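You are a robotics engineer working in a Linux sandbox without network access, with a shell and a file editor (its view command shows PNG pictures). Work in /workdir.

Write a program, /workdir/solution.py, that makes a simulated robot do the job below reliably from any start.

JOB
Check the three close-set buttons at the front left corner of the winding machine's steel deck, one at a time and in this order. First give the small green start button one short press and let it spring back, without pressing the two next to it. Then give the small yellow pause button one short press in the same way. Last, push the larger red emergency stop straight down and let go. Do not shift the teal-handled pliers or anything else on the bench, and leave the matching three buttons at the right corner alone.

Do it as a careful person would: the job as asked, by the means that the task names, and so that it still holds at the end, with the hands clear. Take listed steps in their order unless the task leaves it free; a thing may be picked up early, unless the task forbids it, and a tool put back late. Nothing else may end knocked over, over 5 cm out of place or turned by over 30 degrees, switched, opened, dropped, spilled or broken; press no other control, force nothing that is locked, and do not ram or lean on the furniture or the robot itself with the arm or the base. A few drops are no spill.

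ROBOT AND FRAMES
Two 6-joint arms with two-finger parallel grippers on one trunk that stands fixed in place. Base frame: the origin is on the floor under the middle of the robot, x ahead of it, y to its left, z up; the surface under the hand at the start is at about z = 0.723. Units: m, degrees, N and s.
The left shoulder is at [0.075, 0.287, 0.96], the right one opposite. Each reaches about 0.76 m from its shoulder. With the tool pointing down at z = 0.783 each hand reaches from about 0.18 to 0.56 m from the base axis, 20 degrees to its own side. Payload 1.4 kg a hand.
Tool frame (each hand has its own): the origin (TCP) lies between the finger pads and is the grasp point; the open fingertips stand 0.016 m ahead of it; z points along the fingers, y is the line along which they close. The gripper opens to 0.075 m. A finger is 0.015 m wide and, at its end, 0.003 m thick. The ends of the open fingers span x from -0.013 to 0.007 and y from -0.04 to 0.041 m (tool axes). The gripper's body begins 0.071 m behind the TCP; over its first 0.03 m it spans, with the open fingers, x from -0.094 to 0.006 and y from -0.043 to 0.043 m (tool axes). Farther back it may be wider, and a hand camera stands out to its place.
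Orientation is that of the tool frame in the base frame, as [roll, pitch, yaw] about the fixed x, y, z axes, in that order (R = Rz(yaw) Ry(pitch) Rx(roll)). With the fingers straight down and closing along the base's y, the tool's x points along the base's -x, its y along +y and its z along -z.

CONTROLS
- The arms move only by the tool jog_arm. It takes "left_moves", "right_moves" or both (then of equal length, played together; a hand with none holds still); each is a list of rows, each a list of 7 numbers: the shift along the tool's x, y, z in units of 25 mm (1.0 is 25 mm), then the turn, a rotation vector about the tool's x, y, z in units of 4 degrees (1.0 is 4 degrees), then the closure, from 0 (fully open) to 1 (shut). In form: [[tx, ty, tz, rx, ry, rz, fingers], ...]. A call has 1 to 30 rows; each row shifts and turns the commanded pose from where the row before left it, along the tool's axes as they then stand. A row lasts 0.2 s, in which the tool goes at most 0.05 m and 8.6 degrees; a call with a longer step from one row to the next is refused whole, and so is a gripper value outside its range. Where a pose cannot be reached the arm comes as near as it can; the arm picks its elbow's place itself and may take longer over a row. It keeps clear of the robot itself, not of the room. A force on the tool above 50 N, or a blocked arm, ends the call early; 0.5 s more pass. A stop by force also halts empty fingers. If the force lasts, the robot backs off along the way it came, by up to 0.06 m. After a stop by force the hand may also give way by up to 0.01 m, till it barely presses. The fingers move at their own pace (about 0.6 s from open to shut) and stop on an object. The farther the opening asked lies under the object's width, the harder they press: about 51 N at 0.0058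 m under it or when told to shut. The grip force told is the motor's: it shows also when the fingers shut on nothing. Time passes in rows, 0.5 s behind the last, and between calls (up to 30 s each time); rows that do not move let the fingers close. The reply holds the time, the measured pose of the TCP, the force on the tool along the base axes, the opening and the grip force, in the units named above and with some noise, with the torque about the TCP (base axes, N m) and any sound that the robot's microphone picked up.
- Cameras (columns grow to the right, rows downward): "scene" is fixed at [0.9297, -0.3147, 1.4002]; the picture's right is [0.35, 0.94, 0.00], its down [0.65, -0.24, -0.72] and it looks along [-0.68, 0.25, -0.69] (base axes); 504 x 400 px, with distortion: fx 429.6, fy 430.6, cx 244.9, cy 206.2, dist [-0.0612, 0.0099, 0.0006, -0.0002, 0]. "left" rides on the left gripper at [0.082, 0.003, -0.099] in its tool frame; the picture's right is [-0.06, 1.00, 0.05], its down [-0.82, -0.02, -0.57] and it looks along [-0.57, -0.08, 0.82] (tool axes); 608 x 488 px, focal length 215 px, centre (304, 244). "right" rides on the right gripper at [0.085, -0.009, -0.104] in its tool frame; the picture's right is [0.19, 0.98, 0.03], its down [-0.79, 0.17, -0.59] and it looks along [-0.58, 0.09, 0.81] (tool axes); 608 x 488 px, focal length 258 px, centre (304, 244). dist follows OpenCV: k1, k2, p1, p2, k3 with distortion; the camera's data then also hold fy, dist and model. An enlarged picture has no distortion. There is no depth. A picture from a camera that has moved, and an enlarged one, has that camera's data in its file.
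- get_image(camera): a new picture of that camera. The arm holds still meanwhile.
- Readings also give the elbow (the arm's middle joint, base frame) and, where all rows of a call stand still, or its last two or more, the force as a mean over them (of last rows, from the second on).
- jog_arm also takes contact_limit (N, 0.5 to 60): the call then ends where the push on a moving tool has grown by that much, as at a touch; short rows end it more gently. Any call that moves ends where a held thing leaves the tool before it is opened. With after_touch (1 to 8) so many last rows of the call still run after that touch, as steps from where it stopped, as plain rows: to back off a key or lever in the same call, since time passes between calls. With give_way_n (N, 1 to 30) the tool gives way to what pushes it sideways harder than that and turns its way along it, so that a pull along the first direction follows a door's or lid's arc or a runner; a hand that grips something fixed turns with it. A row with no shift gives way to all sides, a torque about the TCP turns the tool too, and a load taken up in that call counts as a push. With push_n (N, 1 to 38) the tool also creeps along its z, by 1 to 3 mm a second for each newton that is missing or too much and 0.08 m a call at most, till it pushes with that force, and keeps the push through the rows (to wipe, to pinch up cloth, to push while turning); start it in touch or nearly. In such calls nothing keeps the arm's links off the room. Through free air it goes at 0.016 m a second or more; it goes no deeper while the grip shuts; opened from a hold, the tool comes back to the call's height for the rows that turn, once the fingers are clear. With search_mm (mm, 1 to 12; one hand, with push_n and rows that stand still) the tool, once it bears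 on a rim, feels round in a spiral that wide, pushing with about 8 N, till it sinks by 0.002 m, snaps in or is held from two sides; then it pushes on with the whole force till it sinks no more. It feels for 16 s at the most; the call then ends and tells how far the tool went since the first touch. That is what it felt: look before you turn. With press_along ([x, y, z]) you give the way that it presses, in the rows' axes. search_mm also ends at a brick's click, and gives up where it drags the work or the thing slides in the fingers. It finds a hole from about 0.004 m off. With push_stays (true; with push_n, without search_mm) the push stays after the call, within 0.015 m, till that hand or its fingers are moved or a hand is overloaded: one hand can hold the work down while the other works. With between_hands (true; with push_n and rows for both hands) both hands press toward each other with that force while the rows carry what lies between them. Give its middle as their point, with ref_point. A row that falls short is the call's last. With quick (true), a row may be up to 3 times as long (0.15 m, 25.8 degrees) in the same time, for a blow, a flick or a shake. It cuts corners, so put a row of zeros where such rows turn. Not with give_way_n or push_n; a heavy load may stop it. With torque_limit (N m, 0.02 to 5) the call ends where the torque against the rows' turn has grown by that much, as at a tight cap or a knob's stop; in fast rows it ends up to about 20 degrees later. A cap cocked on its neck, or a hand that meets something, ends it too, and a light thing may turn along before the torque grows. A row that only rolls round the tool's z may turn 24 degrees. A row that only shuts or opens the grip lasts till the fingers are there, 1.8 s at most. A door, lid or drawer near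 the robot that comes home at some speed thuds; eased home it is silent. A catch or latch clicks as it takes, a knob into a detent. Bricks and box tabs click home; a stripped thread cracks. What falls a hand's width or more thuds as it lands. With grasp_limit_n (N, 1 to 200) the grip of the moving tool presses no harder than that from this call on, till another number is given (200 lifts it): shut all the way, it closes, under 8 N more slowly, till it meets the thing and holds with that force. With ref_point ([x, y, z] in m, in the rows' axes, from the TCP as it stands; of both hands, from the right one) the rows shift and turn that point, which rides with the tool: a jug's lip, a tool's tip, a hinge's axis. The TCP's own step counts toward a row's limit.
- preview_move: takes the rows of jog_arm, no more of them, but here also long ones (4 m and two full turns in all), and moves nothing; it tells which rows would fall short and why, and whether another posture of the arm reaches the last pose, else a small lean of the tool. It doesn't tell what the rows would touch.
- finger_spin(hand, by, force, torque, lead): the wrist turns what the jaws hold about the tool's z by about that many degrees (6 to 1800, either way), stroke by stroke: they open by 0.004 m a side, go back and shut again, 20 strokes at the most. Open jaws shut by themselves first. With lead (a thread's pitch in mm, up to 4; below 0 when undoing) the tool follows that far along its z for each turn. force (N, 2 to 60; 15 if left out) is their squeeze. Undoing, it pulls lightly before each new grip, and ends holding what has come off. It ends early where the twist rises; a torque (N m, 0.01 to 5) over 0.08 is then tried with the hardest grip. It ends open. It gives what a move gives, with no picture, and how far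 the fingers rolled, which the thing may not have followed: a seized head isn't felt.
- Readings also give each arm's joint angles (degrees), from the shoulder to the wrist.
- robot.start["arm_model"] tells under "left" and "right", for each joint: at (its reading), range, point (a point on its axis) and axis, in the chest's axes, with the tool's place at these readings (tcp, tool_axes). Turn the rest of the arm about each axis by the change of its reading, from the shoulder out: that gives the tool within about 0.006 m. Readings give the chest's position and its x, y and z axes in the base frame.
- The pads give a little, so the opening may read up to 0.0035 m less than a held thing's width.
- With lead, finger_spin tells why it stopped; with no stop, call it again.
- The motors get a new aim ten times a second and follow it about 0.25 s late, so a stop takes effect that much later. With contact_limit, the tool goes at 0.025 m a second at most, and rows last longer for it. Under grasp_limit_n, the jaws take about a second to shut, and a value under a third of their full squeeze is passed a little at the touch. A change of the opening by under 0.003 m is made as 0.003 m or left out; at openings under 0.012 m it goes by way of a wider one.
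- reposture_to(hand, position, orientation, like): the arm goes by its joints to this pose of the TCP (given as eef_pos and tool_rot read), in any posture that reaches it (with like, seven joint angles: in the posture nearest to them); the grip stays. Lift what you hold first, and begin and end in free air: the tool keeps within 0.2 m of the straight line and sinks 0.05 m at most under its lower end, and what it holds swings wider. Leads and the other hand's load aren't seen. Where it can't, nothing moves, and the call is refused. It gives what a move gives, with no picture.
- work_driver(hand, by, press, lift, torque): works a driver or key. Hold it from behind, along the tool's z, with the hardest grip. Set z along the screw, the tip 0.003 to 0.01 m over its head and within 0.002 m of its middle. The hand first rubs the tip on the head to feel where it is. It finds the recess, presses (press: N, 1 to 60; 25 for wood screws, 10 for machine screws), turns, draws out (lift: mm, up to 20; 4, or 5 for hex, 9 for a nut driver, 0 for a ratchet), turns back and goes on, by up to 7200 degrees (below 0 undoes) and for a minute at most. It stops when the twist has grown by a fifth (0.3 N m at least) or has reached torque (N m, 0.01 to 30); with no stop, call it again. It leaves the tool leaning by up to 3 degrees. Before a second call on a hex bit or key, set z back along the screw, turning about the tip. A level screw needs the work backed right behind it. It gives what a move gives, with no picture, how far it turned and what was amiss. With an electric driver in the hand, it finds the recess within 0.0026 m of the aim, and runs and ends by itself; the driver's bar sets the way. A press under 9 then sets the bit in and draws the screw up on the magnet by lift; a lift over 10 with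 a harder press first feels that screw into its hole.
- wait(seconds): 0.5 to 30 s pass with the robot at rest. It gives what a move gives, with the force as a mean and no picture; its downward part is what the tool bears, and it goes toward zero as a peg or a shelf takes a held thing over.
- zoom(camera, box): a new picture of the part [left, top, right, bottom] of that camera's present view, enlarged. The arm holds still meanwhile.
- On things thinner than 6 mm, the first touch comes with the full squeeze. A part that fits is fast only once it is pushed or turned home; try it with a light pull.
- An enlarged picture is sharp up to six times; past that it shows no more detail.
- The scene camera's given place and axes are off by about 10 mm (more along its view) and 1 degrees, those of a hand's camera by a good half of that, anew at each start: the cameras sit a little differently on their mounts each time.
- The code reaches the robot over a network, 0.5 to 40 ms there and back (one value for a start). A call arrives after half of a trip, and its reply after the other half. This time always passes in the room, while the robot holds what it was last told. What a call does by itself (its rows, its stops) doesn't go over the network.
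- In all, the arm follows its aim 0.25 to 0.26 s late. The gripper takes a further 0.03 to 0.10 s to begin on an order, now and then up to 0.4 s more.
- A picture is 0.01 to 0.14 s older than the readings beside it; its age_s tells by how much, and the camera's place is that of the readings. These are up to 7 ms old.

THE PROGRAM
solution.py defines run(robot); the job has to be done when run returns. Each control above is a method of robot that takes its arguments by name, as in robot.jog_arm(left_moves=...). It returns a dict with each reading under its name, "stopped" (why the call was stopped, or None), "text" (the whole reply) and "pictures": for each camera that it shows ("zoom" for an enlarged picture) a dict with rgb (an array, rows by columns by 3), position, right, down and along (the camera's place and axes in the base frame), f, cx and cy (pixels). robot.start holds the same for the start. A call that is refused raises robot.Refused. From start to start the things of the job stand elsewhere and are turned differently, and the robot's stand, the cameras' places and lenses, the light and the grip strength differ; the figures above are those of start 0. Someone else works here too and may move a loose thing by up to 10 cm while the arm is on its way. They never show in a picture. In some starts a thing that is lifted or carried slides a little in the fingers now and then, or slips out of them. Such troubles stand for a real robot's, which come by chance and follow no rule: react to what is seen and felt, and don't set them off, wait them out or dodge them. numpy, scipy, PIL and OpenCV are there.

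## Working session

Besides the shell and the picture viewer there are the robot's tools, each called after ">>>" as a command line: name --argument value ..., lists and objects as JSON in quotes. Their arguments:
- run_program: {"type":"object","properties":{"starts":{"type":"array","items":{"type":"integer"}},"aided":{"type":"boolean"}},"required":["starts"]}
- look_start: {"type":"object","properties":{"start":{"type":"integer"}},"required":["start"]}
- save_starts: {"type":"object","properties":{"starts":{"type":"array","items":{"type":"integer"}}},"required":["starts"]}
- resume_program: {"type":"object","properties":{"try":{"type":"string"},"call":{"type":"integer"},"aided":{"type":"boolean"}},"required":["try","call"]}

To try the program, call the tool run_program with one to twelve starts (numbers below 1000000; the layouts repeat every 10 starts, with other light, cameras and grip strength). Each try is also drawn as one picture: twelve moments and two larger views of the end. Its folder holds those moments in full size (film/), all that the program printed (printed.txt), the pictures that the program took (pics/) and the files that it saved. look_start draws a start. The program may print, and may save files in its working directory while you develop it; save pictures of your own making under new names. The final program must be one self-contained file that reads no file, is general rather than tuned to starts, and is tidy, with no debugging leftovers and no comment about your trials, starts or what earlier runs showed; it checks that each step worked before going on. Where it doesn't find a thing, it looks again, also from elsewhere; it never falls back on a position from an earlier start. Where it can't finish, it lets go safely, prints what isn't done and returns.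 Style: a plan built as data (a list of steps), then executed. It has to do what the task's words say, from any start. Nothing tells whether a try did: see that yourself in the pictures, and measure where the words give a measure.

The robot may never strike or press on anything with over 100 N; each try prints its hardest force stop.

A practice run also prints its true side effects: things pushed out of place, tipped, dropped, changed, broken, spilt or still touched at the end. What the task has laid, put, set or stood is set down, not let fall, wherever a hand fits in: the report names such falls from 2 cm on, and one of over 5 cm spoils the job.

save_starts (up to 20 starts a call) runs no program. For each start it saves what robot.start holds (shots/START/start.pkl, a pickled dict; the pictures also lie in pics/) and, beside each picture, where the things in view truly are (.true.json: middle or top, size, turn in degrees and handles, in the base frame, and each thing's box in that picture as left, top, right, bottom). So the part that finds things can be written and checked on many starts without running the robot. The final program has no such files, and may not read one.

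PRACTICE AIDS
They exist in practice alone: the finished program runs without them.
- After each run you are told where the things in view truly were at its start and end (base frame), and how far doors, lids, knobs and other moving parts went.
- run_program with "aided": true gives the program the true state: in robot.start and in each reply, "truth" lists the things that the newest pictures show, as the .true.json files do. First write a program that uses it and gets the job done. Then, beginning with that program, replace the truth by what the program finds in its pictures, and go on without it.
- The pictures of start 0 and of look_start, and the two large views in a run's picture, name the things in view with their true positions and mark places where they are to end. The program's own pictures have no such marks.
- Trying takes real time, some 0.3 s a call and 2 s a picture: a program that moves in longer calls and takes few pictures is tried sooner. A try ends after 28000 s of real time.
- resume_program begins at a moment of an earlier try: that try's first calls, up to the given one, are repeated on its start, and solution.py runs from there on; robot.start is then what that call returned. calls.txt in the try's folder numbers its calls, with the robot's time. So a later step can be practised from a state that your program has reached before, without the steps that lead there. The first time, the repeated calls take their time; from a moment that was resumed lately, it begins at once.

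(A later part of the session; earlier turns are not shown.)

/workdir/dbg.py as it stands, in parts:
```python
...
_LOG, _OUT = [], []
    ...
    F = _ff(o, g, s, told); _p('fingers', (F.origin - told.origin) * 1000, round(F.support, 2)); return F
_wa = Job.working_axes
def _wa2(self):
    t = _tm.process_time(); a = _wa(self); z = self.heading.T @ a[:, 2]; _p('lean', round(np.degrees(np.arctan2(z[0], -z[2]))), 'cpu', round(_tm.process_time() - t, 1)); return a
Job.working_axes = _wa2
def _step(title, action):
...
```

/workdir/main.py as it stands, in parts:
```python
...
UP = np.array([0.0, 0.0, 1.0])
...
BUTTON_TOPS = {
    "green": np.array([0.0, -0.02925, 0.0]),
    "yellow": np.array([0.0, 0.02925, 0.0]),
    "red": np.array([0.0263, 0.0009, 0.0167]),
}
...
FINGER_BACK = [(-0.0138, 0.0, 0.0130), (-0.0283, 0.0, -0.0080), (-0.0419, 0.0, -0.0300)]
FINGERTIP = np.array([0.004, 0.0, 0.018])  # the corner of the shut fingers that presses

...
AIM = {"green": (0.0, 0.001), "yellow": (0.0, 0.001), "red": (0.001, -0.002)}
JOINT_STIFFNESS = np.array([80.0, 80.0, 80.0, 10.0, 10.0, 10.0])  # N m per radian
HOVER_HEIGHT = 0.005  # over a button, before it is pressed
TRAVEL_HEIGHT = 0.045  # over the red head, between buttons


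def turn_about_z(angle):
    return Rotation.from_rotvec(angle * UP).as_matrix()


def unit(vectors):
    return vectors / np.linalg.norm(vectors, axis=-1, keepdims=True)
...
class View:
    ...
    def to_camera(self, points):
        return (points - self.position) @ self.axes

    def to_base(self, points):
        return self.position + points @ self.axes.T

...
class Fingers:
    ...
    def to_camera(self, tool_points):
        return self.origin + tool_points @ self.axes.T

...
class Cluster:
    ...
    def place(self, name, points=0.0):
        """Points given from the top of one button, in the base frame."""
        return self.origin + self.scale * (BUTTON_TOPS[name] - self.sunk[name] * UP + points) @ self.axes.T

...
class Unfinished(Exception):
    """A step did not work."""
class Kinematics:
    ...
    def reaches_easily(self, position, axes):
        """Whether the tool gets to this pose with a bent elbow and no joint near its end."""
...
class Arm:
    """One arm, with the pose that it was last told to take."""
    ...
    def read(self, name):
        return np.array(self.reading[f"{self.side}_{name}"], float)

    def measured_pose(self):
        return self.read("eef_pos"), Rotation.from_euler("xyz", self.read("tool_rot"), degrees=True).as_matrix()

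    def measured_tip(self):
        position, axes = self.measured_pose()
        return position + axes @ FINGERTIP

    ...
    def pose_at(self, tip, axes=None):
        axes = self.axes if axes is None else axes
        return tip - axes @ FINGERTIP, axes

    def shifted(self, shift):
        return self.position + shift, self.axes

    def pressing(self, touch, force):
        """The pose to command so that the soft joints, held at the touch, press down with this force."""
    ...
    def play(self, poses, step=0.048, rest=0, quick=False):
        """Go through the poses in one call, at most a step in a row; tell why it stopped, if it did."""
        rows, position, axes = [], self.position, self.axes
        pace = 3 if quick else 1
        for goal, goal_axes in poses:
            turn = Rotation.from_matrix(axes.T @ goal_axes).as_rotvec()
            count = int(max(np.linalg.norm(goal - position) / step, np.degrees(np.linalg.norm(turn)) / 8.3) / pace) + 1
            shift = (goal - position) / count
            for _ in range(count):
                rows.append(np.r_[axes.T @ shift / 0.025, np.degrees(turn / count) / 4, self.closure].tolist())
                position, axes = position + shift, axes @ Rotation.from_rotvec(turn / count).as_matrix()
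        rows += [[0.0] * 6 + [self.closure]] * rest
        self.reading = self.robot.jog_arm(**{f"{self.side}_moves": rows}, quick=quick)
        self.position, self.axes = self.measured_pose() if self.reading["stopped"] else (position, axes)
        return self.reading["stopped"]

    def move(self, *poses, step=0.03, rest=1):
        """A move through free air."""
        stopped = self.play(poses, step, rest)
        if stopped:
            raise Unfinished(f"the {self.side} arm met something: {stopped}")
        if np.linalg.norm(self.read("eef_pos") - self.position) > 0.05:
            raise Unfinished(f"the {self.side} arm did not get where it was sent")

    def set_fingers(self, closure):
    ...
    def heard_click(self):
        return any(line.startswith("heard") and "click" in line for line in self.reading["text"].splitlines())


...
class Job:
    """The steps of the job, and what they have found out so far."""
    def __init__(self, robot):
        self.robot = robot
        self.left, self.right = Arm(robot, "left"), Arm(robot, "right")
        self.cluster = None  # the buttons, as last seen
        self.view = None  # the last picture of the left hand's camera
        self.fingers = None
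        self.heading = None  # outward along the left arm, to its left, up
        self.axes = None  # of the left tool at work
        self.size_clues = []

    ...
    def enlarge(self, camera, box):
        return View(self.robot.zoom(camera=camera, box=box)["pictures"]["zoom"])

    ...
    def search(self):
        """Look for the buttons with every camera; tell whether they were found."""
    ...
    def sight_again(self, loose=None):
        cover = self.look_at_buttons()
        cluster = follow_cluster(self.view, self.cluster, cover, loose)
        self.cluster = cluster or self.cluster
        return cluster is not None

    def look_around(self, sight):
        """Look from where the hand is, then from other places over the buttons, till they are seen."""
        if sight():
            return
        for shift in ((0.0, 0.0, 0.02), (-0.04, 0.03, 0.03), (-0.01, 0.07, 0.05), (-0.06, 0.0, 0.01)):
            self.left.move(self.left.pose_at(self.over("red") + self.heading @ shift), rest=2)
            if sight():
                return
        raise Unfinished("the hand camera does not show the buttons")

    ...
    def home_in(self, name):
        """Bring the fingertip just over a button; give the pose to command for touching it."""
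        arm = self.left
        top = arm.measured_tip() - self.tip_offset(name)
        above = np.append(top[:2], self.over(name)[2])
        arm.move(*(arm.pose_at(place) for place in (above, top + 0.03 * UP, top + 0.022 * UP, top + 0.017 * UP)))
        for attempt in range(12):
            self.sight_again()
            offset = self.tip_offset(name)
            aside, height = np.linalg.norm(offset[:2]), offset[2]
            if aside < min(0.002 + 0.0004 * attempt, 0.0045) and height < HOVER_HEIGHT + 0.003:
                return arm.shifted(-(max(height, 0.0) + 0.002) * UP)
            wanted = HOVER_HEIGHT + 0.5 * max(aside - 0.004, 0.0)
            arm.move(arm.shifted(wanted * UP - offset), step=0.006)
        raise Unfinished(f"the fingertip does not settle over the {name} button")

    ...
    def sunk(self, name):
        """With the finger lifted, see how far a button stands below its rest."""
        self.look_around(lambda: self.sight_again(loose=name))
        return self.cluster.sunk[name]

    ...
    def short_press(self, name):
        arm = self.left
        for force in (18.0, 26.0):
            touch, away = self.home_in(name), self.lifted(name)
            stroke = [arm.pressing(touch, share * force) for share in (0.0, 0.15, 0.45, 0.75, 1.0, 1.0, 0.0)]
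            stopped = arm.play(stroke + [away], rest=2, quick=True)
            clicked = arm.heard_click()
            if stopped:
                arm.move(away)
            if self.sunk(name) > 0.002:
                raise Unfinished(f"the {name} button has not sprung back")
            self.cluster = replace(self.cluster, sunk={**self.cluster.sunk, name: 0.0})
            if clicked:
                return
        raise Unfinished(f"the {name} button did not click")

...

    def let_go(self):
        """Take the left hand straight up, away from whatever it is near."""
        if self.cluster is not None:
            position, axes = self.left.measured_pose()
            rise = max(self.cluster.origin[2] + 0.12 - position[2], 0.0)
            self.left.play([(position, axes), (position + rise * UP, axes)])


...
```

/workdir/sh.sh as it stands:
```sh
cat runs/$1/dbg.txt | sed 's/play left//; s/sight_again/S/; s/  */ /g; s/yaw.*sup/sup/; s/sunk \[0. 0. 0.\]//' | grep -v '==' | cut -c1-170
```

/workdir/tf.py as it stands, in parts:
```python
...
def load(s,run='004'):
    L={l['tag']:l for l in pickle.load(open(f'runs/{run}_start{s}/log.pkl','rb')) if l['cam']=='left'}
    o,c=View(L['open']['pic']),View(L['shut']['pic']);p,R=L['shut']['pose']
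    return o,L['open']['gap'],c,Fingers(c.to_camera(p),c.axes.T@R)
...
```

```bash
cd /workdir && python3 - <<'E'
s=open('main.py').read()
def rep(a,b):
    global s
    assert s.count(a)==1,(s.count(a),a)
    s=s.replace(a,b)
rep("FINGERTIP = np.array([0.004, 0.0, 0.018])","FINGERTIP = np.array([0.003, -0.003, 0.0195])")
rep("HOVER_HEIGHT = 0.005","HOVER_HEIGHT = 0.008")
rep('''            wanted = HOVER_HEIGHT + 0.5 * max(aside - 0.004, 0.0)
''','''            wanted = HOVER_HEIGHT + 0.5 * aside
''')
rep("height < HOVER_HEIGHT + 0.003:","height < HOVER_HEIGHT + 0.004:")
rep("(0.0, 0.15, 0.45, 0.75, 1.0, 1.0, 0.0)","(0.0, 0.0, 0.25, 0.6, 1.0, 1.0, 0.0)")
open('main.py','w').write(s)
open('dbg2.py','w').write('''
_play3 = Arm.play
_init = Job.__init__
def _init2(self, robot):
    global _J
    _J = self; _init(self, robot)
Job.__init__ = _init2
def _play4(self, poses, *a, **k):
    if not k.get('quick'): return _play3(self, poses, *a, **k)
    _play3(self, poses[:6], quick=True); text = self.reading['text']
    c = _J.cluster; _J.sight_again(); _OUT[-1] = 'PEAK ' + _OUT[-1]; _OUT[-2] = 'PEAK ' + _OUT[-2]; _J.cluster = c
    r = _play3(self, poses[6:], *a, **k); self.reading['text'] += '\\n' + text
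    return r
Arm.play = _play4
''')
E
cat main.py dbg.py dbg2.py > solution.py
```

```text
(no output)
```

>>> run_program --starts '[17,1,6,8,12,19]' --aided true

```text
start 17: the program ran to its end; ended at 41 s after 39 calls; force stops 0; side effects: none; picture: runs/008_start17/film.png
truly, at the start (base frame, m): left start button middle [0.6, -0.043, 0.835], slid to -0.0 (shut 0.0, open 0.004); left pause button middle [0.605, 0.019, 0.835], slid to -0.0 (shut 0.0, open 0.004); left emergency stop middle [0.631, -0.014, 0.845], slid to -0.0 (shut 0.0, open 0.005); cutting pliers middle [0.678, -0.053, 0.83], turned 44.0 degrees; funnel middle [0.432, -0.416, 0.891], turned 62.0 degrees; small green screwdriver middle [0.547, -0.404, 0.899], turned -16.0 degrees; grey spool stand middle [0.665, -0.254, 0.877], turned -95.0 degrees; orange wedge dish middle [0.65, -0.424, 0.83], turned -95.0 degrees; wound stator middle [0.666, -0.224, 0.975], turned 126.0 degrees; long hex key middle [0.609, -0.524, 0.827], turned 157.0 degrees; right emergency stop head middle [0.574, -0.584, 0.85], turned to -0.0 degrees (shut 0.0, open 45.0); right pause button middle [0.539, -0.613, 0.835], slid to -0.0 (shut 0.0, open 0.004); rusty wound stator middle [0.643, -0.55, 0.889], turned -164.0 degrees; left emergency stop head middle [0.631, -0.014, 0.85], turned to -0.0 degrees (shut 0.0, open 45.0); cutting pliers handle middle [0.662, -0.035, 0.83], turned to -0.0 degrees (shut 0.0, open -28.0); short hex key middle [0.706, -0.511, 0.826], turned -168.0 degrees
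truly, at the end (base frame, m): left start button middle [0.6, -0.043, 0.835], slid to -0.0 (shut 0.0, open 0.004); left pause button middle [0.605, 0.019, 0.835], slid to -0.0 (shut 0.0, open 0.004); left emergency stop middle [0.631, -0.014, 0.84], slid to 0.0051 (shut 0.0, open 0.005); cutting pliers middle [0.678, -0.053, 0.83], turned 44.0 degrees; funnel middle [0.432, -0.416, 0.891], turned 62.0 degrees; small green screwdriver middle [0.547, -0.404, 0.899], turned -16.0 degrees; left emergency stop head middle [0.631, -0.014, 0.845], turned to -0.0 degrees (shut 0.0, open 45.0); cutting pliers handle middle [0.662, -0.035, 0.83], turned to -0.0 degrees (shut 0.0, open -28.0); grey spool stand middle [0.665, -0.254, 0.877], turned -95.0 degrees; orange wedge dish middle [0.65, -0.424, 0.83], turned -95.0 degrees; wound stator middle [0.666, -0.224, 0.975], turned 126.0 degrees; long hex key middle [0.609, -0.524, 0.827], turned 157.0 degrees; right emergency stop head middle [0.574, -0.584, 0.85], turned to -0.0 degrees (shut 0.0, open 45.0); right pause button middle [0.539, -0.613, 0.835], slid to -0.0 (shut 0.0, open 0.004); rusty wound stator middle [0.643, -0.55, 0.889], turned -164.0 degrees; short hex key middle [0.706, -0.511, 0.826], turned -168.0 degrees
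truly, parts that move: left start button slides from 0 (shut) to 4 (open) mm: -0 at the start, -0 to 4.3 on the way, -0 at the end; left pause button slides from 0 (shut) to 4 (open) mm: -0 at the start, -0 to 4.3 on the way, -0 at the end; left emergency stop slides from 0 (shut) to 5 (open) mm: -0 at the start, -0 to 5.1 on the way, 5.1 at the end; right emergency stop head turns from 0 (shut) to 45 (open) degrees: -0 at the start, -0 to -0 on the way, -0 at the end; right pause button slides from 0 (shut) to 4 (open) mm: -0 at the start, -0 to -0 on the way, -0 at the end; left emergency stop head turns from 0 (shut) to 45 (open) degrees: -0 at the start, -0 to -0 on the way, -0 at the end; cutting pliers handle turns from 0 (shut) to -28 (open) degrees: -0 at the start, -0 to -0 on the way, -0 at the end; left wire guide carriage slides from 0 (shut) to 32 (open) mm: 0 at the start, 0 to 0 on the way, 0 at the end
Done.

start 1: the program ran to its end; ended at 42 s after 41 calls; force stops 1, the hardest at 50 N; side effects: none; picture: runs/008_start1/film.png
truly, at the start (base frame, m): left start button middle [0.649, -0.039, 0.83], slid to -0.0 (shut 0.0, open 0.004); left pause button middle [0.641, 0.023, 0.83], slid to -0.0 (shut 0.0, open 0.004); left emergency stop middle [0.673, -0.003, 0.84], slid to -0.0 (shut 0.0, open 0.005); cutting pliers middle [0.717, 0.0, 0.825], turned -86.0 degrees; dark paint tin middle [0.577, -0.251, 0.926], turned -97.0 degrees; insulation sheet middle [0.565, -0.26, 1.037], its own corners [[0.483, -0.211, 1.034], [0.537, -0.351, 1.034], [0.647, -0.309, 1.034], [0.593, -0.169, 1.036]], 100% lying open; paint tin lid middle [0.577, -0.251, 1.035], turned -97.0 degrees; small green screwdriver middle [0.647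, -0.408, 0.828], turned 119.0 degrees; left emergency stop head middle [0.673, -0.003, 0.845], turned to -0.0 degrees (shut 0.0, open 45.0)
truly, at the end (base frame, m): left start button middle [0.649, -0.039, 0.83], slid to -0.0 (shut 0.0, open 0.004); left pause button middle [0.641, 0.023, 0.83], slid to -0.0 (shut 0.0, open 0.004); left emergency stop middle [0.673, -0.003, 0.835], slid to 0.0052 (shut 0.0, open 0.005); cutting pliers middle [0.717, 0.0, 0.825], turned -86.0 degrees; left emergency stop head middle [0.673, -0.003, 0.84], turned to -0.0 degrees (shut 0.0, open 45.0); cutting pliers handle middle [0.74, 0.001, 0.825], turned to -0.0 degrees (shut 0.0, open -28.0); dark paint tin middle [0.577, -0.251, 0.926], turned -97.0 degrees; insulation sheet middle [0.565, -0.26, 1.037], its own corners [[0.483, -0.211, 1.034], [0.537, -0.351, 1.034], [0.647, -0.309, 1.034], [0.593, -0.169, 1.036]], 100% lying open; paint tin lid middle [0.577, -0.251, 1.035], turned -97.0 degrees; wound stator middle [0.751, -0.203, 0.971], turned 137.0 degrees; small green screwdriver middle [0.647, -0.408, 0.828], turned 119.0 degrees; grey spool stand middle [0.756, -0.232, 0.873], turned -84.0 degrees
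truly, parts that move: left start button slides from 0 (shut) to 4 (open) mm: -0 at the start, -0 to 4.3 on the way, -0 at the end; left pause button slides from 0 (shut) to 4 (open) mm: -0 at the start, -0 to 4.3 on the way, -0 at the end; left emergency stop slides from 0 (shut) to 5 (open) mm: -0 at the start, -0 to 5.2 on the way, 5.2 at the end; left emergency stop head turns from 0 (shut) to 45 (open) degrees: -0 at the start, -0 to -0 on the way, -0 at the end; cutting pliers handle turns from 0 (shut) to -28 (open) degrees: -0 at the start, -0 to -0 on the way, -0 at the end; left wire guide carriage slides from 0 (shut) to 32 (open) mm: 0 at the start, 0 to 0 on the way, 0 at the end; left chuck screw turns from 0 (shut) to 360 (open) degrees: 0 at the start, 0 to 0 on the way, 0 at the end; left chuck turns from 0 (shut) to 360 (open) degrees: -0 at the start, -0 to -0 on the way, -0 at the end
Done.

start 6: the program ran to its end; ended at 39 s after 39 calls; force stops 0; side effects: none; picture: runs/008_start6/film.png
truly, at the start (base frame, m): left start button middle [0.557, -0.036, 0.824], slid to -0.0 (shut 0.0, open 0.004); left pause button middle [0.558, 0.027, 0.824], slid to -0.0 (shut 0.0, open 0.004); left emergency stop middle [0.586, -0.004, 0.834], slid to -0.0 (shut 0.0, open 0.005); cutting pliers middle [0.656, -0.013, 0.819], turned -51.0 degrees; small green screwdriver middle [0.542, -0.399, 0.822], turned 102.0 degrees; grey spool stand middle [0.637, -0.243, 0.866], turned -91.0 degrees; wound stator middle [0.636, -0.213, 0.965], turned 130.0 degrees; orange wedge dish middle [0.632, -0.414, 0.819], turned -91.0 degrees; long hex key middle [0.594, -0.507, 0.815], turned -175.0 degrees; right start button middle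 [0.54, -0.549, 0.824], slid to -0.0 (shut 0.0, open 0.004); right emergency stop head middle [0.567, -0.58, 0.838], turned to -0.0 degrees (shut 0.0, open 45.0); right emergency stop middle [0.567, -0.58, 0.834], slid to -0.0 (shut 0.0, open 0.005); rusty wound stator middle [0.634, -0.542, 0.878], turned -160.0 degrees; left emergency stop head middle [0.586, -0.004, 0.838], turned to -0.0 degrees (shut 0.0, open 45.0); cutting pliers handle middle [0.674, 0.001, 0.818], turned to -0.0 degrees (shut 0.0, open -28.0); right wire guide carriage middle [0.815, -0.437, 0.878], slid to 0.0 (shut 0.0, open 0.032)
truly, at the end (base frame, m): left start button middle [0.557, -0.036, 0.824], slid to -0.0 (shut 0.0, open 0.004); left pause button middle [0.558, 0.027, 0.824], slid to -0.0 (shut 0.0, open 0.004); left emergency stop middle [0.586, -0.004, 0.829], slid to 0.0052 (shut 0.0, open 0.005); cutting pliers middle [0.656, -0.013, 0.819], turned -51.0 degrees; small green screwdriver middle [0.542, -0.399, 0.822], turned 102.0 degrees; left emergency stop head middle [0.586, -0.004, 0.833], turned to -0.0 degrees (shut 0.0, open 45.0); grey spool stand middle [0.637, -0.243, 0.866], turned -91.0 degrees; wound stator middle [0.636, -0.213, 0.965], turned 130.0 degrees; orange wedge dish middle [0.632, -0.414, 0.819], turned -91.0 degrees; cutting pliers handle middle [0.674, 0.001, 0.818], turned to -0.0 degrees (shut 0.0, open -28.0); long hex key middle [0.594, -0.507, 0.815], turned -175.0 degrees; right start button middle [0.54, -0.549, 0.824], slid to -0.0 (shut 0.0, open 0.004); right emergency stop head middle [0.567, -0.58, 0.838], turned to -0.0 degrees (shut 0.0, open 45.0); right emergency stop middle [0.567, -0.58, 0.834], slid to -0.0 (shut 0.0, open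 0.005); rusty wound stator middle [0.634, -0.542, 0.878], turned -160.0 degrees; right wire guide carriage middle [0.815, -0.437, 0.878], slid to 0.0 (shut 0.0, open 0.032)
truly, parts that move: left start button slides from 0 (shut) to 4 (open) mm: -0 at the start, -0 to 4.3 on the way, -0 at the end; left pause button slides from 0 (shut) to 4 (open) mm: -0 at the start, -0 to 4.3 on the way, -0 at the end; left emergency stop slides from 0 (shut) to 5 (open) mm: -0 at the start, -0 to 5.2 on the way, 5.2 at the end; right start button slides from 0 (shut) to 4 (open) mm: -0 at the start, -0 to -0 on the way, -0 at the end; right emergency stop head turns from 0 (shut) to 45 (open) degrees: -0 at the start, -0 to -0 on the way, -0 at the end; right emergency stop slides from 0 (shut) to 5 (open) mm: -0 at the start, -0 to -0 on the way, -0 at the end; left emergency stop head turns from 0 (shut) to 45 (open) degrees: -0 at the start, -0 to 0.1 on the way, -0 at the end; cutting pliers handle turns from 0 (shut) to -28 (open) degrees: -0 at the start, -0 to -0 on the way, -0 at the end
Done.

start 8: the program ran to its end; ended at 40 s after 43 calls; force stops 0; side effects: none; picture: runs/008_start8/film.png
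truly, at the start (base frame, m): left start button middle [0.469, -0.064, 0.722], slid to -0.0 (shut 0.0, open 0.004); left pause button middle [0.47, -0.009, 0.722], slid to -0.0 (shut 0.0, open 0.004); cutting pliers middle [0.606, -0.053, 0.718], turned 90.0 degrees; wound stator middle [0.538, -0.219, 0.846], turned 130.0 degrees; left emergency stop head middle [0.494, -0.036, 0.735], turned to -0.0 degrees (shut 0.0, open 45.0); grey spool stand middle [0.539, -0.245, 0.76], turned -91.0 degrees; cutting pliers handle middle [0.585, -0.053, 0.718], turned to -0.0 degrees (shut 0.0, open -28.0); small green screwdriver middle [0.426, -0.435, 0.721], turned 72.0 degrees; orange wedge dish middle [0.535, -0.396, 0.718], turned -91.0 degrees
truly, at the end (base frame, m): left start button middle [0.469, -0.064, 0.722], slid to -0.0 (shut 0.0, open 0.004); left pause button middle [0.47, -0.009, 0.722], slid to -0.0 (shut 0.0, open 0.004); left emergency stop middle [0.494, -0.036, 0.727], slid to 0.0045 (shut 0.0, open 0.005); cutting pliers middle [0.606, -0.053, 0.718], turned 90.0 degrees; left emergency stop head middle [0.494, -0.036, 0.731], turned to -0.0 degrees (shut 0.0, open 45.0); wound stator middle [0.538, -0.219, 0.846], turned 130.0 degrees; cutting pliers handle middle [0.585, -0.053, 0.718], turned to -0.0 degrees (shut 0.0, open -28.0); grey spool stand middle [0.539, -0.245, 0.76], turned -91.0 degrees; small green screwdriver middle [0.426, -0.435, 0.721], turned 72.0 degrees; orange wedge dish middle [0.535, -0.396, 0.718], turned -91.0 degrees; right start button middle [0.455, -0.514, 0.722], slid to -0.0 (shut 0.0, open 0.004); long hex key middle [0.501, -0.477, 0.715], turned -175.0 degrees; short hex key middle [0.531, -0.46, 0.714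], turned 173.0 degrees; right emergency stop head middle [0.478, -0.541, 0.735], turned to -0.0 degrees (shut 0.0, open 45.0); right emergency stop middle [0.478, -0.541, 0.731], slid to -0.0 (shut 0.0, open 0.005); rusty wound stator middle [0.537, -0.507, 0.77], turned -160.0 degrees
truly, parts that move: left start button slides from 0 (shut) to 4 (open) mm: -0 at the start, -0 to 3.8 on the way, -0 at the end; left pause button slides from 0 (shut) to 4 (open) mm: -0 at the start, -0 to 3.8 on the way, -0 at the end; left emergency stop head turns from 0 (shut) to 45 (open) degrees: -0 at the start, -0 to -0 on the way, -0 at the end; cutting pliers handle turns from 0 (shut) to -28 (open) degrees: -0 at the start, -0 to -0 on the way, -0 at the end; left emergency stop slides from 0 (shut) to 5 (open) mm: -0 at the start, -0 to 4.7 on the way, 4.5 at the end; right start button slides from 0 (shut) to 4 (open) mm: -0 at the start, -0 to -0 on the way, -0 at the end; right emergency stop head turns from 0 (shut) to 45 (open) degrees: -0 at the start, -0 to -0 on the way, -0 at the end; right emergency stop slides from 0 (shut) to 5 (open) mm: -0 at the start, -0 to -0 on the way, -0 at the end
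Done.

start 12: the program ran to its end; ended at 45 s after 47 calls; force stops 1, the hardest at 50 N; side effects: none; picture: runs/008_start12/film.png
truly, at the start (base frame, m): left start button middle [0.433, -0.037, 0.713], slid to -0.0 (shut 0.0, open 0.004); left pause button middle [0.439, 0.017, 0.713], slid to -0.0 (shut 0.0, open 0.004); left emergency stop middle [0.461, -0.012, 0.722], slid to -0.0 (shut 0.0, open 0.005); cutting pliers middle [0.53, -0.04, 0.709], turned 77.0 degrees; wound stator middle [0.488, -0.197, 0.835], turned 125.0 degrees; grey spool stand middle [0.487, -0.222, 0.75], turned -96.0 degrees; left emergency stop head middle [0.461, -0.012, 0.726], turned to -0.0 degrees (shut 0.0, open 45.0); cutting pliers handle middle [0.51, -0.035, 0.708], turned to -0.0 degrees (shut 0.0, open -28.0); small green screwdriver middle [0.369, -0.373, 0.711], turned 46.0 degrees; orange wedge dish middle [0.47, -0.37, 0.709], turned -96.0 degrees; left wire guide carriage middle [0.662, -0.165, 0.76], slid to 0.0 (shut 0.0, open 0.028); slot liner middle [0.63, -0.387, 0.893], turned -100.0 degrees; long hex key middle [0.412, -0.452, 0.706], turned 165.0 degrees; short hex key middle [0.461, -0.434, 0.705], turned 168.0 degrees; slot liner clump middle [0.655, -0.372, 0.875], turned -93.0 degrees; shiny stator middle [0.697, -0.169, 0.807], turned -85.0 degrees
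truly, at the end (base frame, m): left start button middle [0.433, -0.037, 0.713], slid to -0.0 (shut 0.0, open 0.004); left pause button middle [0.439, 0.017, 0.713], slid to -0.0 (shut 0.0, open 0.004); left emergency stop middle [0.461, -0.012, 0.717], slid to 0.0045 (shut 0.0, open 0.005); cutting pliers middle [0.53, -0.04, 0.709], turned 77.0 degrees; wound stator middle [0.488, -0.197, 0.835], turned 125.0 degrees; left emergency stop head middle [0.461, -0.012, 0.721], turned to -0.0 degrees (shut 0.0, open 45.0); cutting pliers handle middle [0.51, -0.035, 0.708], turned to -0.0 degrees (shut 0.0, open -28.0); grey spool stand middle [0.487, -0.222, 0.75], turned -96.0 degrees; small green screwdriver middle [0.369, -0.373, 0.711], turned 46.0 degrees; orange wedge dish middle [0.47, -0.37, 0.709], turned -96.0 degrees; long hex key middle [0.412, -0.452, 0.706], turned 165.0 degrees; right start button middle [0.38, -0.48, 0.713], slid to -0.0 (shut 0.0, open 0.004); short hex key middle [0.461, -0.434, 0.705], turned 168.0 degrees; slot liner middle [0.63, -0.387, 0.893], turned -100.0 degrees; rusty wound stator middle [0.462, -0.481, 0.76], turned -165.0 degrees; right emergency stop head middle [0.401, -0.509, 0.726], turned to -0.0 degrees (shut 0.0, open 45.0)
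truly, parts that move: left start button slides from 0 (shut) to 4 (open) mm: -0 at the start, -0 to 3.7 on the way, -0 at the end; left pause button slides from 0 (shut) to 4 (open) mm: -0 at the start, -0 to 3.7 on the way, -0 at the end; left emergency stop slides from 0 (shut) to 5 (open) mm: -0 at the start, -0 to 4.5 on the way, 4.5 at the end; left emergency stop head turns from 0 (shut) to 45 (open) degrees: -0 at the start, -0 to -0 on the way, -0 at the end; cutting pliers handle turns from 0 (shut) to -28 (open) degrees: -0 at the start, -0 to -0 on the way, -0 at the end; left wire guide carriage slides from 0 (shut) to 28 (open) mm: 0 at the start, 0 to 0 on the way, 0 at the end; right start button slides from 0 (shut) to 4 (open) mm: -0 at the start, -0 to -0 on the way, -0 at the end; right emergency stop head turns from 0 (shut) to 45 (open) degrees: -0 at the start, -0 to -0 on the way, -0 at the end
Done.

start 19: the program ran to its end; ended at 41 s after 44 calls; force stops 1, the hardest at 50 N; side effects: none; picture: runs/008_start19/film.png
truly, at the start (base frame, m): left start button middle [0.472, -0.074, 0.711], slid to -0.0 (shut 0.0, open 0.004); left pause button middle [0.473, -0.02, 0.711], slid to -0.0 (shut 0.0, open 0.004); left emergency stop middle [0.497, -0.047, 0.72], slid to -0.0 (shut 0.0, open 0.005); cutting pliers middle [0.595, -0.052, 0.707], turned -87.0 degrees; wound stator middle [0.539, -0.228, 0.833], turned 130.0 degrees; left emergency stop head middle [0.497, -0.047, 0.724], turned to -0.0 degrees (shut 0.0, open 45.0); grey spool stand middle [0.54, -0.253, 0.748], turned -92.0 degrees; small green screwdriver middle [0.436, -0.406, 0.71], turned 75.0 degrees; cutting pliers handle middle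 [0.615, -0.051, 0.707], turned to -0.0 degrees (shut 0.0, open -28.0); orange wedge dish middle [0.552, -0.401, 0.707], turned -94.0 degrees
truly, at the end (base frame, m): left start button middle [0.472, -0.074, 0.711], slid to -0.0 (shut 0.0, open 0.004); left pause button middle [0.473, -0.02, 0.711], slid to -0.0 (shut 0.0, open 0.004); left emergency stop middle [0.497, -0.047, 0.716], slid to 0.0045 (shut 0.0, open 0.005); cutting pliers middle [0.595, -0.052, 0.707], turned -87.0 degrees; left emergency stop head middle [0.497, -0.047, 0.72], turned to -0.0 degrees (shut 0.0, open 45.0); wound stator middle [0.539, -0.228, 0.833], turned 130.0 degrees; cutting pliers handle middle [0.615, -0.051, 0.707], turned to -0.0 degrees (shut 0.0, open -28.0); grey spool stand middle [0.54, -0.253, 0.748], turned -92.0 degrees; small green screwdriver middle [0.436, -0.406, 0.71], turned 75.0 degrees; orange wedge dish middle [0.552, -0.401, 0.707], turned -94.0 degrees; right start button middle [0.455, -0.517, 0.711], slid to -0.0 (shut 0.0, open 0.004); long hex key middle [0.501, -0.481, 0.704], turned -175.0 degrees; short hex key middle [0.502, -0.489, 0.703], turned -149.0 degrees; right emergency stop head middle [0.478, -0.544, 0.724], turned to -0.0 degrees (shut 0.0, open 45.0); right emergency stop middle [0.478, -0.544, 0.72], slid to -0.0 (shut 0.0, open 0.005); rusty wound stator middle [0.536, -0.511, 0.758], turned -160.0 degrees
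truly, parts that move: left start button slides from 0 (shut) to 4 (open) mm: -0 at the start, -0 to 3.7 on the way, -0 at the end; left pause button slides from 0 (shut) to 4 (open) mm: -0 at the start, -0 to 3.7 on the way, -0 at the end; left emergency stop slides from 0 (shut) to 5 (open) mm: -0 at the start, -0 to 4.5 on the way, 4.5 at the end; left emergency stop head turns from 0 (shut) to 45 (open) degrees: -0 at the start, -0 to -0 on the way, -0 at the end; cutting pliers handle turns from 0 (shut) to -28 (open) degrees: -0 at the start, -0 to -0 on the way, -0 at the end; right start button slides from 0 (shut) to 4 (open) mm: -0 at the start, -0 to -0 on the way, -0 at the end; right emergency stop head turns from 0 (shut) to 45 (open) degrees: -0 at the start, -0 to -0 on the way, -0 at the end; right emergency stop slides from 0 (shut) to 5 (open) mm: -0 at the start, -0 to -0 on the way, -0 at the end
Done.
```

```bash
cd /workdir && cat > brief.py <<'E'
import re,sys
for r in sys.argv[1:]:
    out=[r+':']
    for l in open(f'runs/{r}/dbg.txt'):
        l=re.sub(r' +',' ',l.strip()).replace('[ ','[')
        if l.startswith('lean'): out.append('lean'+l.split()[1])
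        elif l.startswith('fingers'): out.append(l)
        elif l.startswith('== give') or l.startswith('== push'): out.append('\n  ')
        elif re.match('(PEAK )?(sight|search)',l):
            m=re.search(r'(green|yellow|red) (\[.*\])$',l);q=sum(eval(re.search(r'sup (\[.*?\])',l)[1]));sk=re.search(r'sunk (\[.*?\])',l)[1]
            out.append(('PEAK' if 'PEAK' in l else '')+('MISS' if 'False' in l else '')+(m[2] if m else 's'+re.search(r' s (\S+)',l)[1])+(f'q{q:.1f}' if q<1.8 else '')+('' if sk=='[0. 0. 0.]' else 'sunk%.1f'%sum(map(float,sk[1:-1].split()))))
        elif 'play' in l:
            t=re.search(r't=(\S+)',l)[1];F=re.search(r'F \[(.*?)\]',l)[1].split()[2]
            if 'click' in l: out.append(f'CLICK@{t}/F{F}')
            if 'stopped' in l: out.append(f'STOP@{t}')
            if 'reach' in l: out.append(f'REACH@{t}')
    print(*out)
E
python3 brief.py 008_start{17,1,6,8,12,19}; sh sh.sh 008_start12 | tail -9 | head -6;  sh sh.sh 008_start19 | tail -8 | head -5
```

```text
008_start17: s1.074 lean40 s1.078 lean40 fingers [-3.6 7.8 -8.4] 0.76 [-13.3 5.7 70.8] 
   [2.9 2.2 26.6] [1.6 0.9 9.9] CLICK@19.8/F20.3 PEAK[1. 0.1 -3.6] [-14.8 2.5 58.8]sunk0.2 
   [3.5 1.7 26.7] [0.5 1.4 10.5] CLICK@26.9/F19.9 PEAK[-0.2 1.9 -3.6]q1.7 [-12. 1.1 61.4]sunk-0.3 
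   [1.7 0.5 28.4] [-0.2 0.8 6.3] CLICK@35.0/F16.7 [-11.9 0.1 42.7]sunk4.3
008_start1: s1.075 lean50 s1.080 lean48 fingers [-3. 6.6 -8.3] 0.74 [-9.6 6.3 79.3] 
   [3.3 2.4 28.2] [0. 1.4 9.2] CLICK@21.2/F21.6 PEAK[-1. 0.8 -4.5] [-10.9 2.1 58.6]sunk0.2 
   [2.1 -2.1 27.7] [1.8 -3. 10. ] [-0.6 0. 5.4] CLICK@29.9/F18.7 PEAK[-2.5 0.4 -5.3] [-9.8 1.4 58.5]sunk-0.2 
   [2.1 6. 25.7] [0.1 -0.4 10.8] CLICK@38.2/F1.2 STOP@38.2 [-18.2 -3.2 24.2]sunk4.6
008_start6: s1.080 lean34 s1.082 lean34 fingers [-0.4 -1.7 -12. ] 0.75 [2. 17.7 70. ] 
   [3.5 1.9 28.3] [0.4 0.8 8.7] CLICK@19.8/F18.6 PEAK[-0.1 0.1 -3.5] [-6.2 3.7 51.6]sunk0.4 
   [3.3 -0.9 27.3] [-1.2 -1. 9.6] CLICK@26.6/F19.6 PEAK[-2.9 -0.5 -4. ] [-4.6 8. 62.8]sunk0.1 
   [1.9 4.7 25.7] [-0.6 0.9 8. ] CLICK@34.2/F15.5 [-5.8 5.6 44.2]sunk4.2
008_start8: s0.940 lean14 s0.938 lean10 REACH@9.0 fingers [-4.9 -1.6 -10.5] 0.82 [-11.1 7.6 57.2] 
   [1.2 4.1 29.3] [2.1 0.3 9.9] CLICK@19.9/F20.7 PEAK[2.2 0.3 -3.2] [-13.6 2.3 56.7]sunk0.2 
   [1.2 2.3 27. ] [0.5 2.5 9.5] [-1.2 2.4 7.9] CLICK@27.7/F18.8 PEAK[-1.2 1.8 -4.3] [-17.9 7.6 51.8]sunk0.3 
   [0.4 9.6 28.4] [1.4 0.7 12.7] [0.8 -0.4 8.7] CLICK@35.5/F13.6 [-12.1 8. 45.6]sunk4.4
008_start12: s0.920 lean0 s0.925 lean2 REACH@9.1 fingers [1.7 -3.5 -16.4] 0.74 [-33.7 -8.3 56.3] 
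   [-22. -22.5 19.6] [-2.5 -4.8 21.9] [-1.8 -1.2 10.1] CLICK@22.2/F17.2 PEAK[-0.2 -1.2 -3.6] [-22.5 -2.2 57.2]sunk1.0 
   [-20.4 -25.3 20.1] [-1.9 -0.5 20.5] [-2.3 -0.4 9.1] CLICK@30.8/F17.3 PEAK[0.3 -0. -4.3]q1.8 [-20.9 -3.8 59.2]sunk0.3 
   [-15.5 10.5 35.5] [-3.1 -6.3 19.3] [-0.8 0.8 12.5] [-1.1 0.7 8. ] CLICK@41.2/F2.6 STOP@41.2 [1.1 12.1 47. ]sunk4.4
008_start19: s0.922 lean14 s0.921 lean12 REACH@9.6 fingers [-5.4 -2.7 -4.1] 0.84 [-21. 5.6 48.5] 
   [-2.6 -0.4 28.8] [-3.4 -0.6 4.7] [2.8 -1.3 9.1] [-1.9 -0.8 3.8] CLICK@22.9/F17.9 PEAK[-4.1 -0.7 -4.3] [-11.8 0.8 53. ]sunk0.4 
   [1.3 0.7 27.1] [0.8 0.8 9.7] CLICK@29.8/F20.6 PEAK[0.7 0.7 -5.2] [-19.2 1.3 49.2] 
   [-5.8 1.7 25. ] [0.7 -0.7 12. ] [-0.3 -0.8 6.7] CLICK@37.3/F0.4 STOP@37.3 [-13.7 -0.7 31.7]sunk4.4
 n=1 t=37.4 tip [463.1 -9.8 742.9] lag [-34.3 -3.6 -1.5] F [-0.3 0.1 0.4] [-0.0, -0.0, -0.0, -0.0, 0.0, 21.8]
S True o [449.4 4.5 724.4] sup [0.47, 1.0, 0.95]  red [-0.8 0.8 12.5]
 n=1 t=38.5 tip [462.6 -9.6 738.4] lag [-34.9 -2.2 -2. ] F [ 0.5 -0.3 0.4] [-0.0, -0.0, -0.0, -0.0, 0.0, 21.8]
S True o [449.9 4. 724.4] sup [0.45, 1.0, 0.93]  red [-1.1 0.7 8. ]
 n=5 t=40.1 tip [460.5 -11.4 728.8] lag [ -9.5 -15.2 41.3] F [-5.2 4.5 13.4] [-0.0, -0.0, 0.0002, -0.0, 0.0, 21.8]
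 n=1 t=41.2 tip [461. -11.1 725.8] lag [0. 0. 0.] F [ 4.9 -3.6 2.6] ['heard: click', 'stops so far: 1, the hardest at 50 N', 'stopped in row 2 (left hand): the force on t
 n=1 t=34.7 tip [496.2 -53.1 740.3] lag [-3.2 2.8 7.9] F [-5.7 5.3 1.2] [-0.0, -0.0, -0.0, -0.0, 0.0, 27.5]
S True o [470.9 -41.8 712.6] sup [0.38, 1.0, 0.97]  red [ 0.7 -0.7 12. ]
 n=1 t=35.8 tip [495.7 -52.6 735.3] lag [-3.6 2.3 6.5] F [ 1.5 -0.5 0.5] [-0.0, -0.0, -0.0, -0.0, 0.0, 27.5]
S True o [471.2 -41.7 713.2] sup [0.25, 1.0, 0.85]  red [-0.3 -0.8 6.7]
 n=5 t=37.3 tip [498.6 -54.9 724.8] lag [-0. 0. 0.] F [ 1.9 -1.5 0.4] ['heard: click', 'stops so far: 1, the hardest at 50 N', 'stopped in row 5 (left hand): the force on
```

```bash
cd /workdir && grep -h "reach" runs/008_start{8,12,19}/dbg.txt | sed 's/  */ /g' | cut -c1-260; python3 - <<'E'
import pickle,re,glob
for r in pickle.load(open('runs/004_start17/rep.pkl','rb')):
    for l in r['r']['text'].split('\n'):
        if 'reach' in l: print(l)
for f in sorted(glob.glob('runs/00[34]*/rep.pkl')):
    out=[];last=None
    for r in pickle.load(open(f,'rb')):
        if 'click' in r['r']['text']: out.append(f"{r['tag']}*{r['r']['time']}")
        v={t['name']:t['now'] for t in r['r'].get('truth',[]) if 'now' in t}.get('left chuck')
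        if v is not None and v!=last: out.append(f"({r['r']['time']}:{v})");last=v
    print(f[5:17],*out)
for f in sorted(glob.glob('runs/008*/dbg.txt')):
    out=[];last=None
    for l in open(f):
        if 'play left' not in l: continue
        t=re.search(r't=(\S+)',l)[1];v=max(eval(l[l.rindex('['):]))
        if 'click' in l: out.append('*'+t)
        if v>1 and v!=last: out.append(f'({t}:{v})');last=v
    print(f[5:17],*out)
E
```

```text
 play left n=1 t=9.0 tip [566.3 56. 825.6] lag [0.2 9.1 5.3] F [-5.8 3.9 0. ] ["left hand out of reach, approached as far as the arm can: row 1 (row 1: the arm can't take that pose from this posture; short by 0.005 m and 1.0 degre"] [-0.0, -0.0, -0.0, -0.0, 0.
 play left n=1 t=9.1 tip [517.1 60.5 817.3] lag [-31.4 -2.5 -3.9] F [-5.8 2.9 0. ] ['left hand out of reach, approached as far as the arm can: row 1 (row 1: joint 4 at its end (1 is at the shoulder); short by 0.008 m and 0.0 degrees)'] [-0.0, -0.0, -0.0, -0.0,
 play left n=1 t=9.6 tip [561. 24.1 814.4] lag [-4.4 4. 6.6] F [-3.7 2.6 0.9] ["left hand out of reach, approached as far as the arm can: row 1 (row 1: the arm can't take that pose from this posture; short by 0.006 m and 1.0 degre"] [-0.0, -0.0, -0.0, -0.0, 0.
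left hand out of reach, approached as far as the arm can: row 5 (row 5: joint 4 at its end (1 is at the shoulder); short by 0.008 m and 0.0 degrees)
004_start0/r (8.2:0.0) Gpress*17.9 Ypress*24.9 Ep4*36.7
004_start11/ (12.7:-0.0) Gpress*19.4 Ypress*26.9 (26.9:21.9) Ep4*38.1
004_start13/ (8.5:0.0) Gpress*18.1 Ypress*24.8 (24.8:21.8) Ep4*36.5
004_start17/ (13.0:0.0) Gpress*18.3 Ypress*25.2 (26.1:21.8) Ep3*34.8
004_start2/r (8.0:0.0) Gpress*16.9 Ypress*23.5 Ep3*33.7
004_start4/r (8.3:0.0) Gpress*18.0 Ypress*24.7 (24.7:22.2) Ep3*35.1
004_start5/r (8.2:0.0) Gpress*17.1 Ypress*23.6 Ep4*35.2
004_start6/r (11.0:0.0) Gpress*17.8 Ypress*25.4 (26.3:21.8) Ep4*36.9
008_start1/d *21.2 *29.9 *38.2
008_start12/ *22.2 (28.9:21.8) *30.8 *41.2
008_start17/ *19.8 *26.9 (30.6:21.8) *35.0
008_start19/ *22.9 *29.8 (29.8:27.5) *37.3
008_start6/d *19.8 *26.6 *34.2
008_start8/d *19.9 (25.9:21.8) *27.7 *35.5
```

```bash
cd /workdir && for r in 003_start1 003_start9; do echo $r; python3 - <<E
import re
last=None
for l in open('runs/$r/printed.txt'):
    m=re.search(r't=(\S+)',l)
    if not m: continue
    try: v=max(eval(l[l.rindex('['):]))
    except: continue
    if 'click' in l: print(l.split()[0],'*',m[1],end='; ')
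    if v>1 and v!=last: print(m[1],v,end='; ');last=v
print()
E
done
```

```text
003_start1
32.5 21.9; 40.0 44.3; Yp7 * 46.8; 
003_start9
Gp6 * 25.8; 32.0 21.8; 39.6 44.3; 
```

```bash
cd /workdir && python3 - <<'E'
s=open('main.py').read()
def rep(a,b):
    global s
    assert s.count(a)==1,(s.count(a),a)
    s=s.replace(a,b)
rep('''        self.position, self.axes = self.measured_pose() if self.reading["stopped"] else (position, axes)
''','''        fell_short = self.reading["stopped"] or "out of reach" in self.reading["text"]
        self.position, self.axes = self.measured_pose() if fell_short else (position, axes)
''')
rep('''            count = int(max(np.linalg.norm(goal - position) / step, np.degrees(np.linalg.norm(turn)) / 8.3) / pace) + 1
''','''            length = max(np.linalg.norm(goal - position) / step, np.degrees(np.linalg.norm(turn)) / 8.3)
            count = int(length / (3 if quick else 1)) + 1
''')
rep('''        pace = 3 if quick else 1
''','')
a=s.index('    def look_around');b=s.index('    def let_go')
s=s[:a]+'''    def look_around(self, seen, complaint="the hand camera does not show the buttons"):
        """Look from where the hand is, then from other places over the buttons, till it is seen."""
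        if seen():
            return
        for shift in ((0.0, 0.0, 0.02), (-0.04, 0.03, 0.03), (-0.01, 0.07, 0.05), (-0.06, 0.0, 0.01)):
            self.left.move(self.upright_pose(self.over("red") + self.heading @ shift), rest=2)
            if seen():
                return
        raise Unfinished(complaint)

    def tip_offset(self, name):
        """From the aim on a button to the fingertip, as the last picture has it."""
        tip = self.view.to_base(self.fingers.to_camera(FINGERTIP))
        return turn_about_z(self.cluster.yaw) @ self.cluster.axes.T @ (tip - self.aim(name))

    # Places and poses

    def aim(self, name):
        return self.cluster.place(name) + self.heading @ [*AIM[name], 0.0]

    def over(self, name):
        return np.append(self.aim(name)[:2], self.cluster.place("red")[2] + TRAVEL_HEIGHT)

    def most_upright(self, tips_for):
        """The least leaning tool axes that reach the places given for them, the camera on the free side."""
        for lean in range(0, 66, 2):
            turn = Rotation.from_euler("YXZ", [-lean, -13, -85], degrees=True).as_matrix()
            axes = self.heading @ turn @ FINGERS_DOWN
            if all(self.left.kinematics.reaches_easily(*self.left.pose_at(tip, axes)) for tip in tips_for(axes)):
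                return axes
        raise Unfinished("the buttons are out of the left arm's reach")

    def upright_pose(self, tip, also_reaching=()):
        return self.left.pose_at(tip, self.most_upright(lambda axes: [tip, *also_reaching]))

    def waiting_pose(self):
        return self.upright_pose(self.cluster.place("green") + [-0.08, 0.12, 0.16], [self.over("red")])

    def viewing_pose(self, beyond):
        """The pose in which the hand camera sees the fingertip before a spot this far from the red head."""
        told = self.left.told_fingers

        def tip_for(axes):
            line_of_sight = axes @ told.axes.T @ told.to_camera(FINGERTIP)
            return self.cluster.place("red") + beyond + 0.08 * line_of_sight / line_of_sight[2]

        axes = self.most_upright(lambda axes: [tip_for(axes), self.over("red")])
        return self.left.pose_at(tip_for(axes), axes)

    def lifted_pose(self, name):
        return self.left.pose_at(self.over(name), self.working_axes)

    # Parts of a press

    def home_in(self, name):
        """Bring the fingertip just over a button; give the pose to command for touching it."""
        arm = self.left
        top = arm.measured_tip() - self.tip_offset(name)
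        way = [np.append(top[:2], self.over(name)[2])] + [top + height * UP for height in (0.03, 0.022, 0.017)]
        arm.move(*(arm.pose_at(tip, self.working_axes) for tip in way))
        for tolerance in np.minimum(np.linspace(0.002, 0.006, 11), 0.0045):
            self.sight_again()
            offset = self.tip_offset(name)
            aside, height = np.linalg.norm(offset[:2]), offset[2]
            if aside < tolerance and height < HOVER_HEIGHT + 0.004:
                return arm.shifted(-(max(height, 0.0) + 0.002) * UP)
            arm.move(arm.shifted((HOVER_HEIGHT + aside / 2) * UP - offset), step=0.006)
        raise Unfinished(f"the fingertip does not settle over the {name} button")

    def push_till_click(self, touch):
        """Raise the push step by step till it clicks, and one step more; give the way back to the touch."""
        arm = self.left
        ramp = [arm.pressing(touch, force) for force in np.arange(0.0, 38.0, 2.5)]
        for level, pose in enumerate(ramp):
            clicked = arm.heard_click()
            if arm.play([pose], step=0.012):
                return []
            if clicked:
                break
        return ramp[:level:2][::-1]

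    # Steps

    def find_buttons(self):
        for places in ((), *LOOKOUTS):
            for arm, tip in zip((self.left, self.right), np.array(places)):
                axes = Rotation.from_euler("y", -20, degrees=True).as_matrix() @ FINGERS_DOWN
                arm.move(arm.pose_at(np.append(arm.measured_tip()[:2], tip[2]), axes), arm.pose_at(tip, axes))
            if self.search():
                outward = self.cluster.origin - self.left.kinematics.points[0]
                self.heading = turn_about_z(np.arctan2(outward[1], outward[0]))
                return
        raise Unfinished("no camera shows the three buttons")

    def make_room(self):
        ahead, aside, _ = self.cluster.origin - self.right.position
        lacking = np.sqrt(max(ELBOW_ROOM ** 2 - ahead ** 2, 0.0)) - aside
        if lacking > 0.01:
            self.right.move(self.right.shifted([0.0, -lacking, 0.0]))

    def bring_hand(self):
        arm = self.left
        arm.move(arm.shifted(max(self.cluster.origin[2] + 0.12 - arm.measured_tip()[2], 0.0) * UP))
        arm.move(self.waiting_pose())
        arm.move(self.viewing_pose((0.0, 0.0, 0.0)), rest=2)
        self.look_around(self.sight_afresh)

    def learn_fingertip(self):
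        """Watch the fingers shut in front of the bright deck."""
        arm, fits = self.left, []
        box = arm.camera.box(arm.camera.size / 2, 0.5)
        for beyond in ((0.03, -0.01, 0.0), (0.05, 0.01, 0.0), (0.0, 0.02, 0.0)):
            arm.move(self.viewing_pose(beyond), rest=2)
            gap = arm.set_fingers(0.0)
            open_view = self.enlarge("left", box)
            arm.set_fingers(1.0)
            fits.append(fit_fingers(open_view, gap, self.enlarge("left", box), arm.told_fingers))
            if fits[-1].support >= 0.6:
                break
        self.fingers = max(fits, key=lambda fit: fit.support)
        if self.fingers.support < 0.4:
            raise Unfinished("the hand camera does not show the fingers clearly")

    def look_closely(self):
        tips = [place(name) for place in (self.over, self.aim) for name in BUTTON_TOPS]
        self.working_axes = self.most_upright(lambda axes: tips)
        self.left.move(self.lifted_pose("green"), rest=2)
        self.look_around(self.sight_afresh)

    def short_press(self, name):
        """Press and let go in one call, so that the button is down for less than a second."""
        arm = self.left
        for force in (18.0, 26.0):
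            touch = self.home_in(name)
            stroke = [arm.pressing(touch, share * force) for share in (0.0, 0.0, 0.25, 0.6, 1.0, 1.0, 0.0)]
            stopped = arm.play(stroke + [self.lifted_pose(name)], rest=2, quick=True)
            clicked = arm.heard_click()
            if stopped:
                arm.move(self.lifted_pose(name))
            self.look_around(lambda: self.sight_again(loose=name) and self.cluster.sunk[name] < SUNK,
                             f"the {name} button is not seen to have sprung back")
            self.cluster.sunk[name] = 0.0
            if clicked:
                return
        raise Unfinished(f"the {name} button did not click")

    def push_down(self, name):
        arm = self.left
        for _ in range(3):
            way_back = self.push_till_click(self.home_in(name))
            if arm.play(way_back + [self.lifted_pose(name)], rest=2):
                arm.move(self.lifted_pose(name))
            self.look_around(lambda: self.sight_again(loose=name))
            if self.cluster.sunk[name] > SUNK:
                return
        raise Unfinished(f"the {name} button does not stay down")

    def withdraw(self):
        self.left.move(self.waiting_pose())

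'''+s[b:]
rep("        self.axes = None  # of the left tool at work\n","        self.working_axes = None  # of the left tool\n")
rep('''TRAVEL_HEIGHT = 0.045  # over the red head, between buttons
''','''TRAVEL_HEIGHT = 0.045  # over the red head, between buttons
SUNK = 0.002  # a button that stands lower than at rest by this much is down
ELBOW_ROOM = 0.27  # how far the idle right hand keeps from the buttons
FINGERS_DOWN = np.diag([-1.0, 1.0, -1.0])

# High places for the left and the right hand, from which to search when no camera shows the buttons.
LOOKOUTS = [[(0.30, 0.30, 1.02), (0.28, -0.30, 1.02)], [(0.38, 0.12, 1.02), (0.24, -0.34, 1.02)]]
''')
open('main.py','w').write(s)
d=open('dbg.py').read()
d=d.replace("_wa = Job.working_axes","_wa = Job.most_upright").replace("def _wa2(self):","def _wa2(self, f):").replace("a = _wa(self);","a = _wa(self, f);").replace("Job.working_axes = _wa2","Job.most_upright = _wa2")
open('dbg.py','w').write(d)
# fault injection: blind scene camera, first search blind, first hand sighting missed, first finger fit poor, first spring-back look missed
open('dbg3.py','w').write('''
_N = dict(search=0, afresh=0, fit=0, loose=0)
_s1 = Job.search
def _s2(self):
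    _N['search'] += 1
    if _N['search'] <= 1 + int(self.robot.start['left_eef_pos'][2] < 0.9): return False
    return _s1(self)
Job.search = _s2
_fc = find_cluster
def find_cluster(view, scale, tilt, cover=None):
    return None if tilt == 0.02 else _fc(view, scale, tilt, cover)
_a1 = Job.sight_afresh
def _a2(self):
    _N['afresh'] += 1
    return False if _N['afresh'] in (1, 2, 3, 4, 6) else _a1(self)
Job.sight_afresh = _a2
_f1 = fit_fingers
def fit_fingers(*a):
    _N['fit'] += 1
    F = _f1(*a)
    return replace(F, support=0.1) if _N['fit'] < 3 else F
_g1 = Job.sight_again
def _g2(self, loose=None):
    if loose: _N['loose'] += 1
    return False if loose and _N['loose'] in (1, 3, 4) else _g1(self, loose=loose)
Job.sight_again = _g2
''')
E
cat main.py dbg.py dbg3.py > solution.py; python3 -m pyflakes main.py; awk 'length>120' main.py
```

```text
python3.13: No module named pyflakes
```

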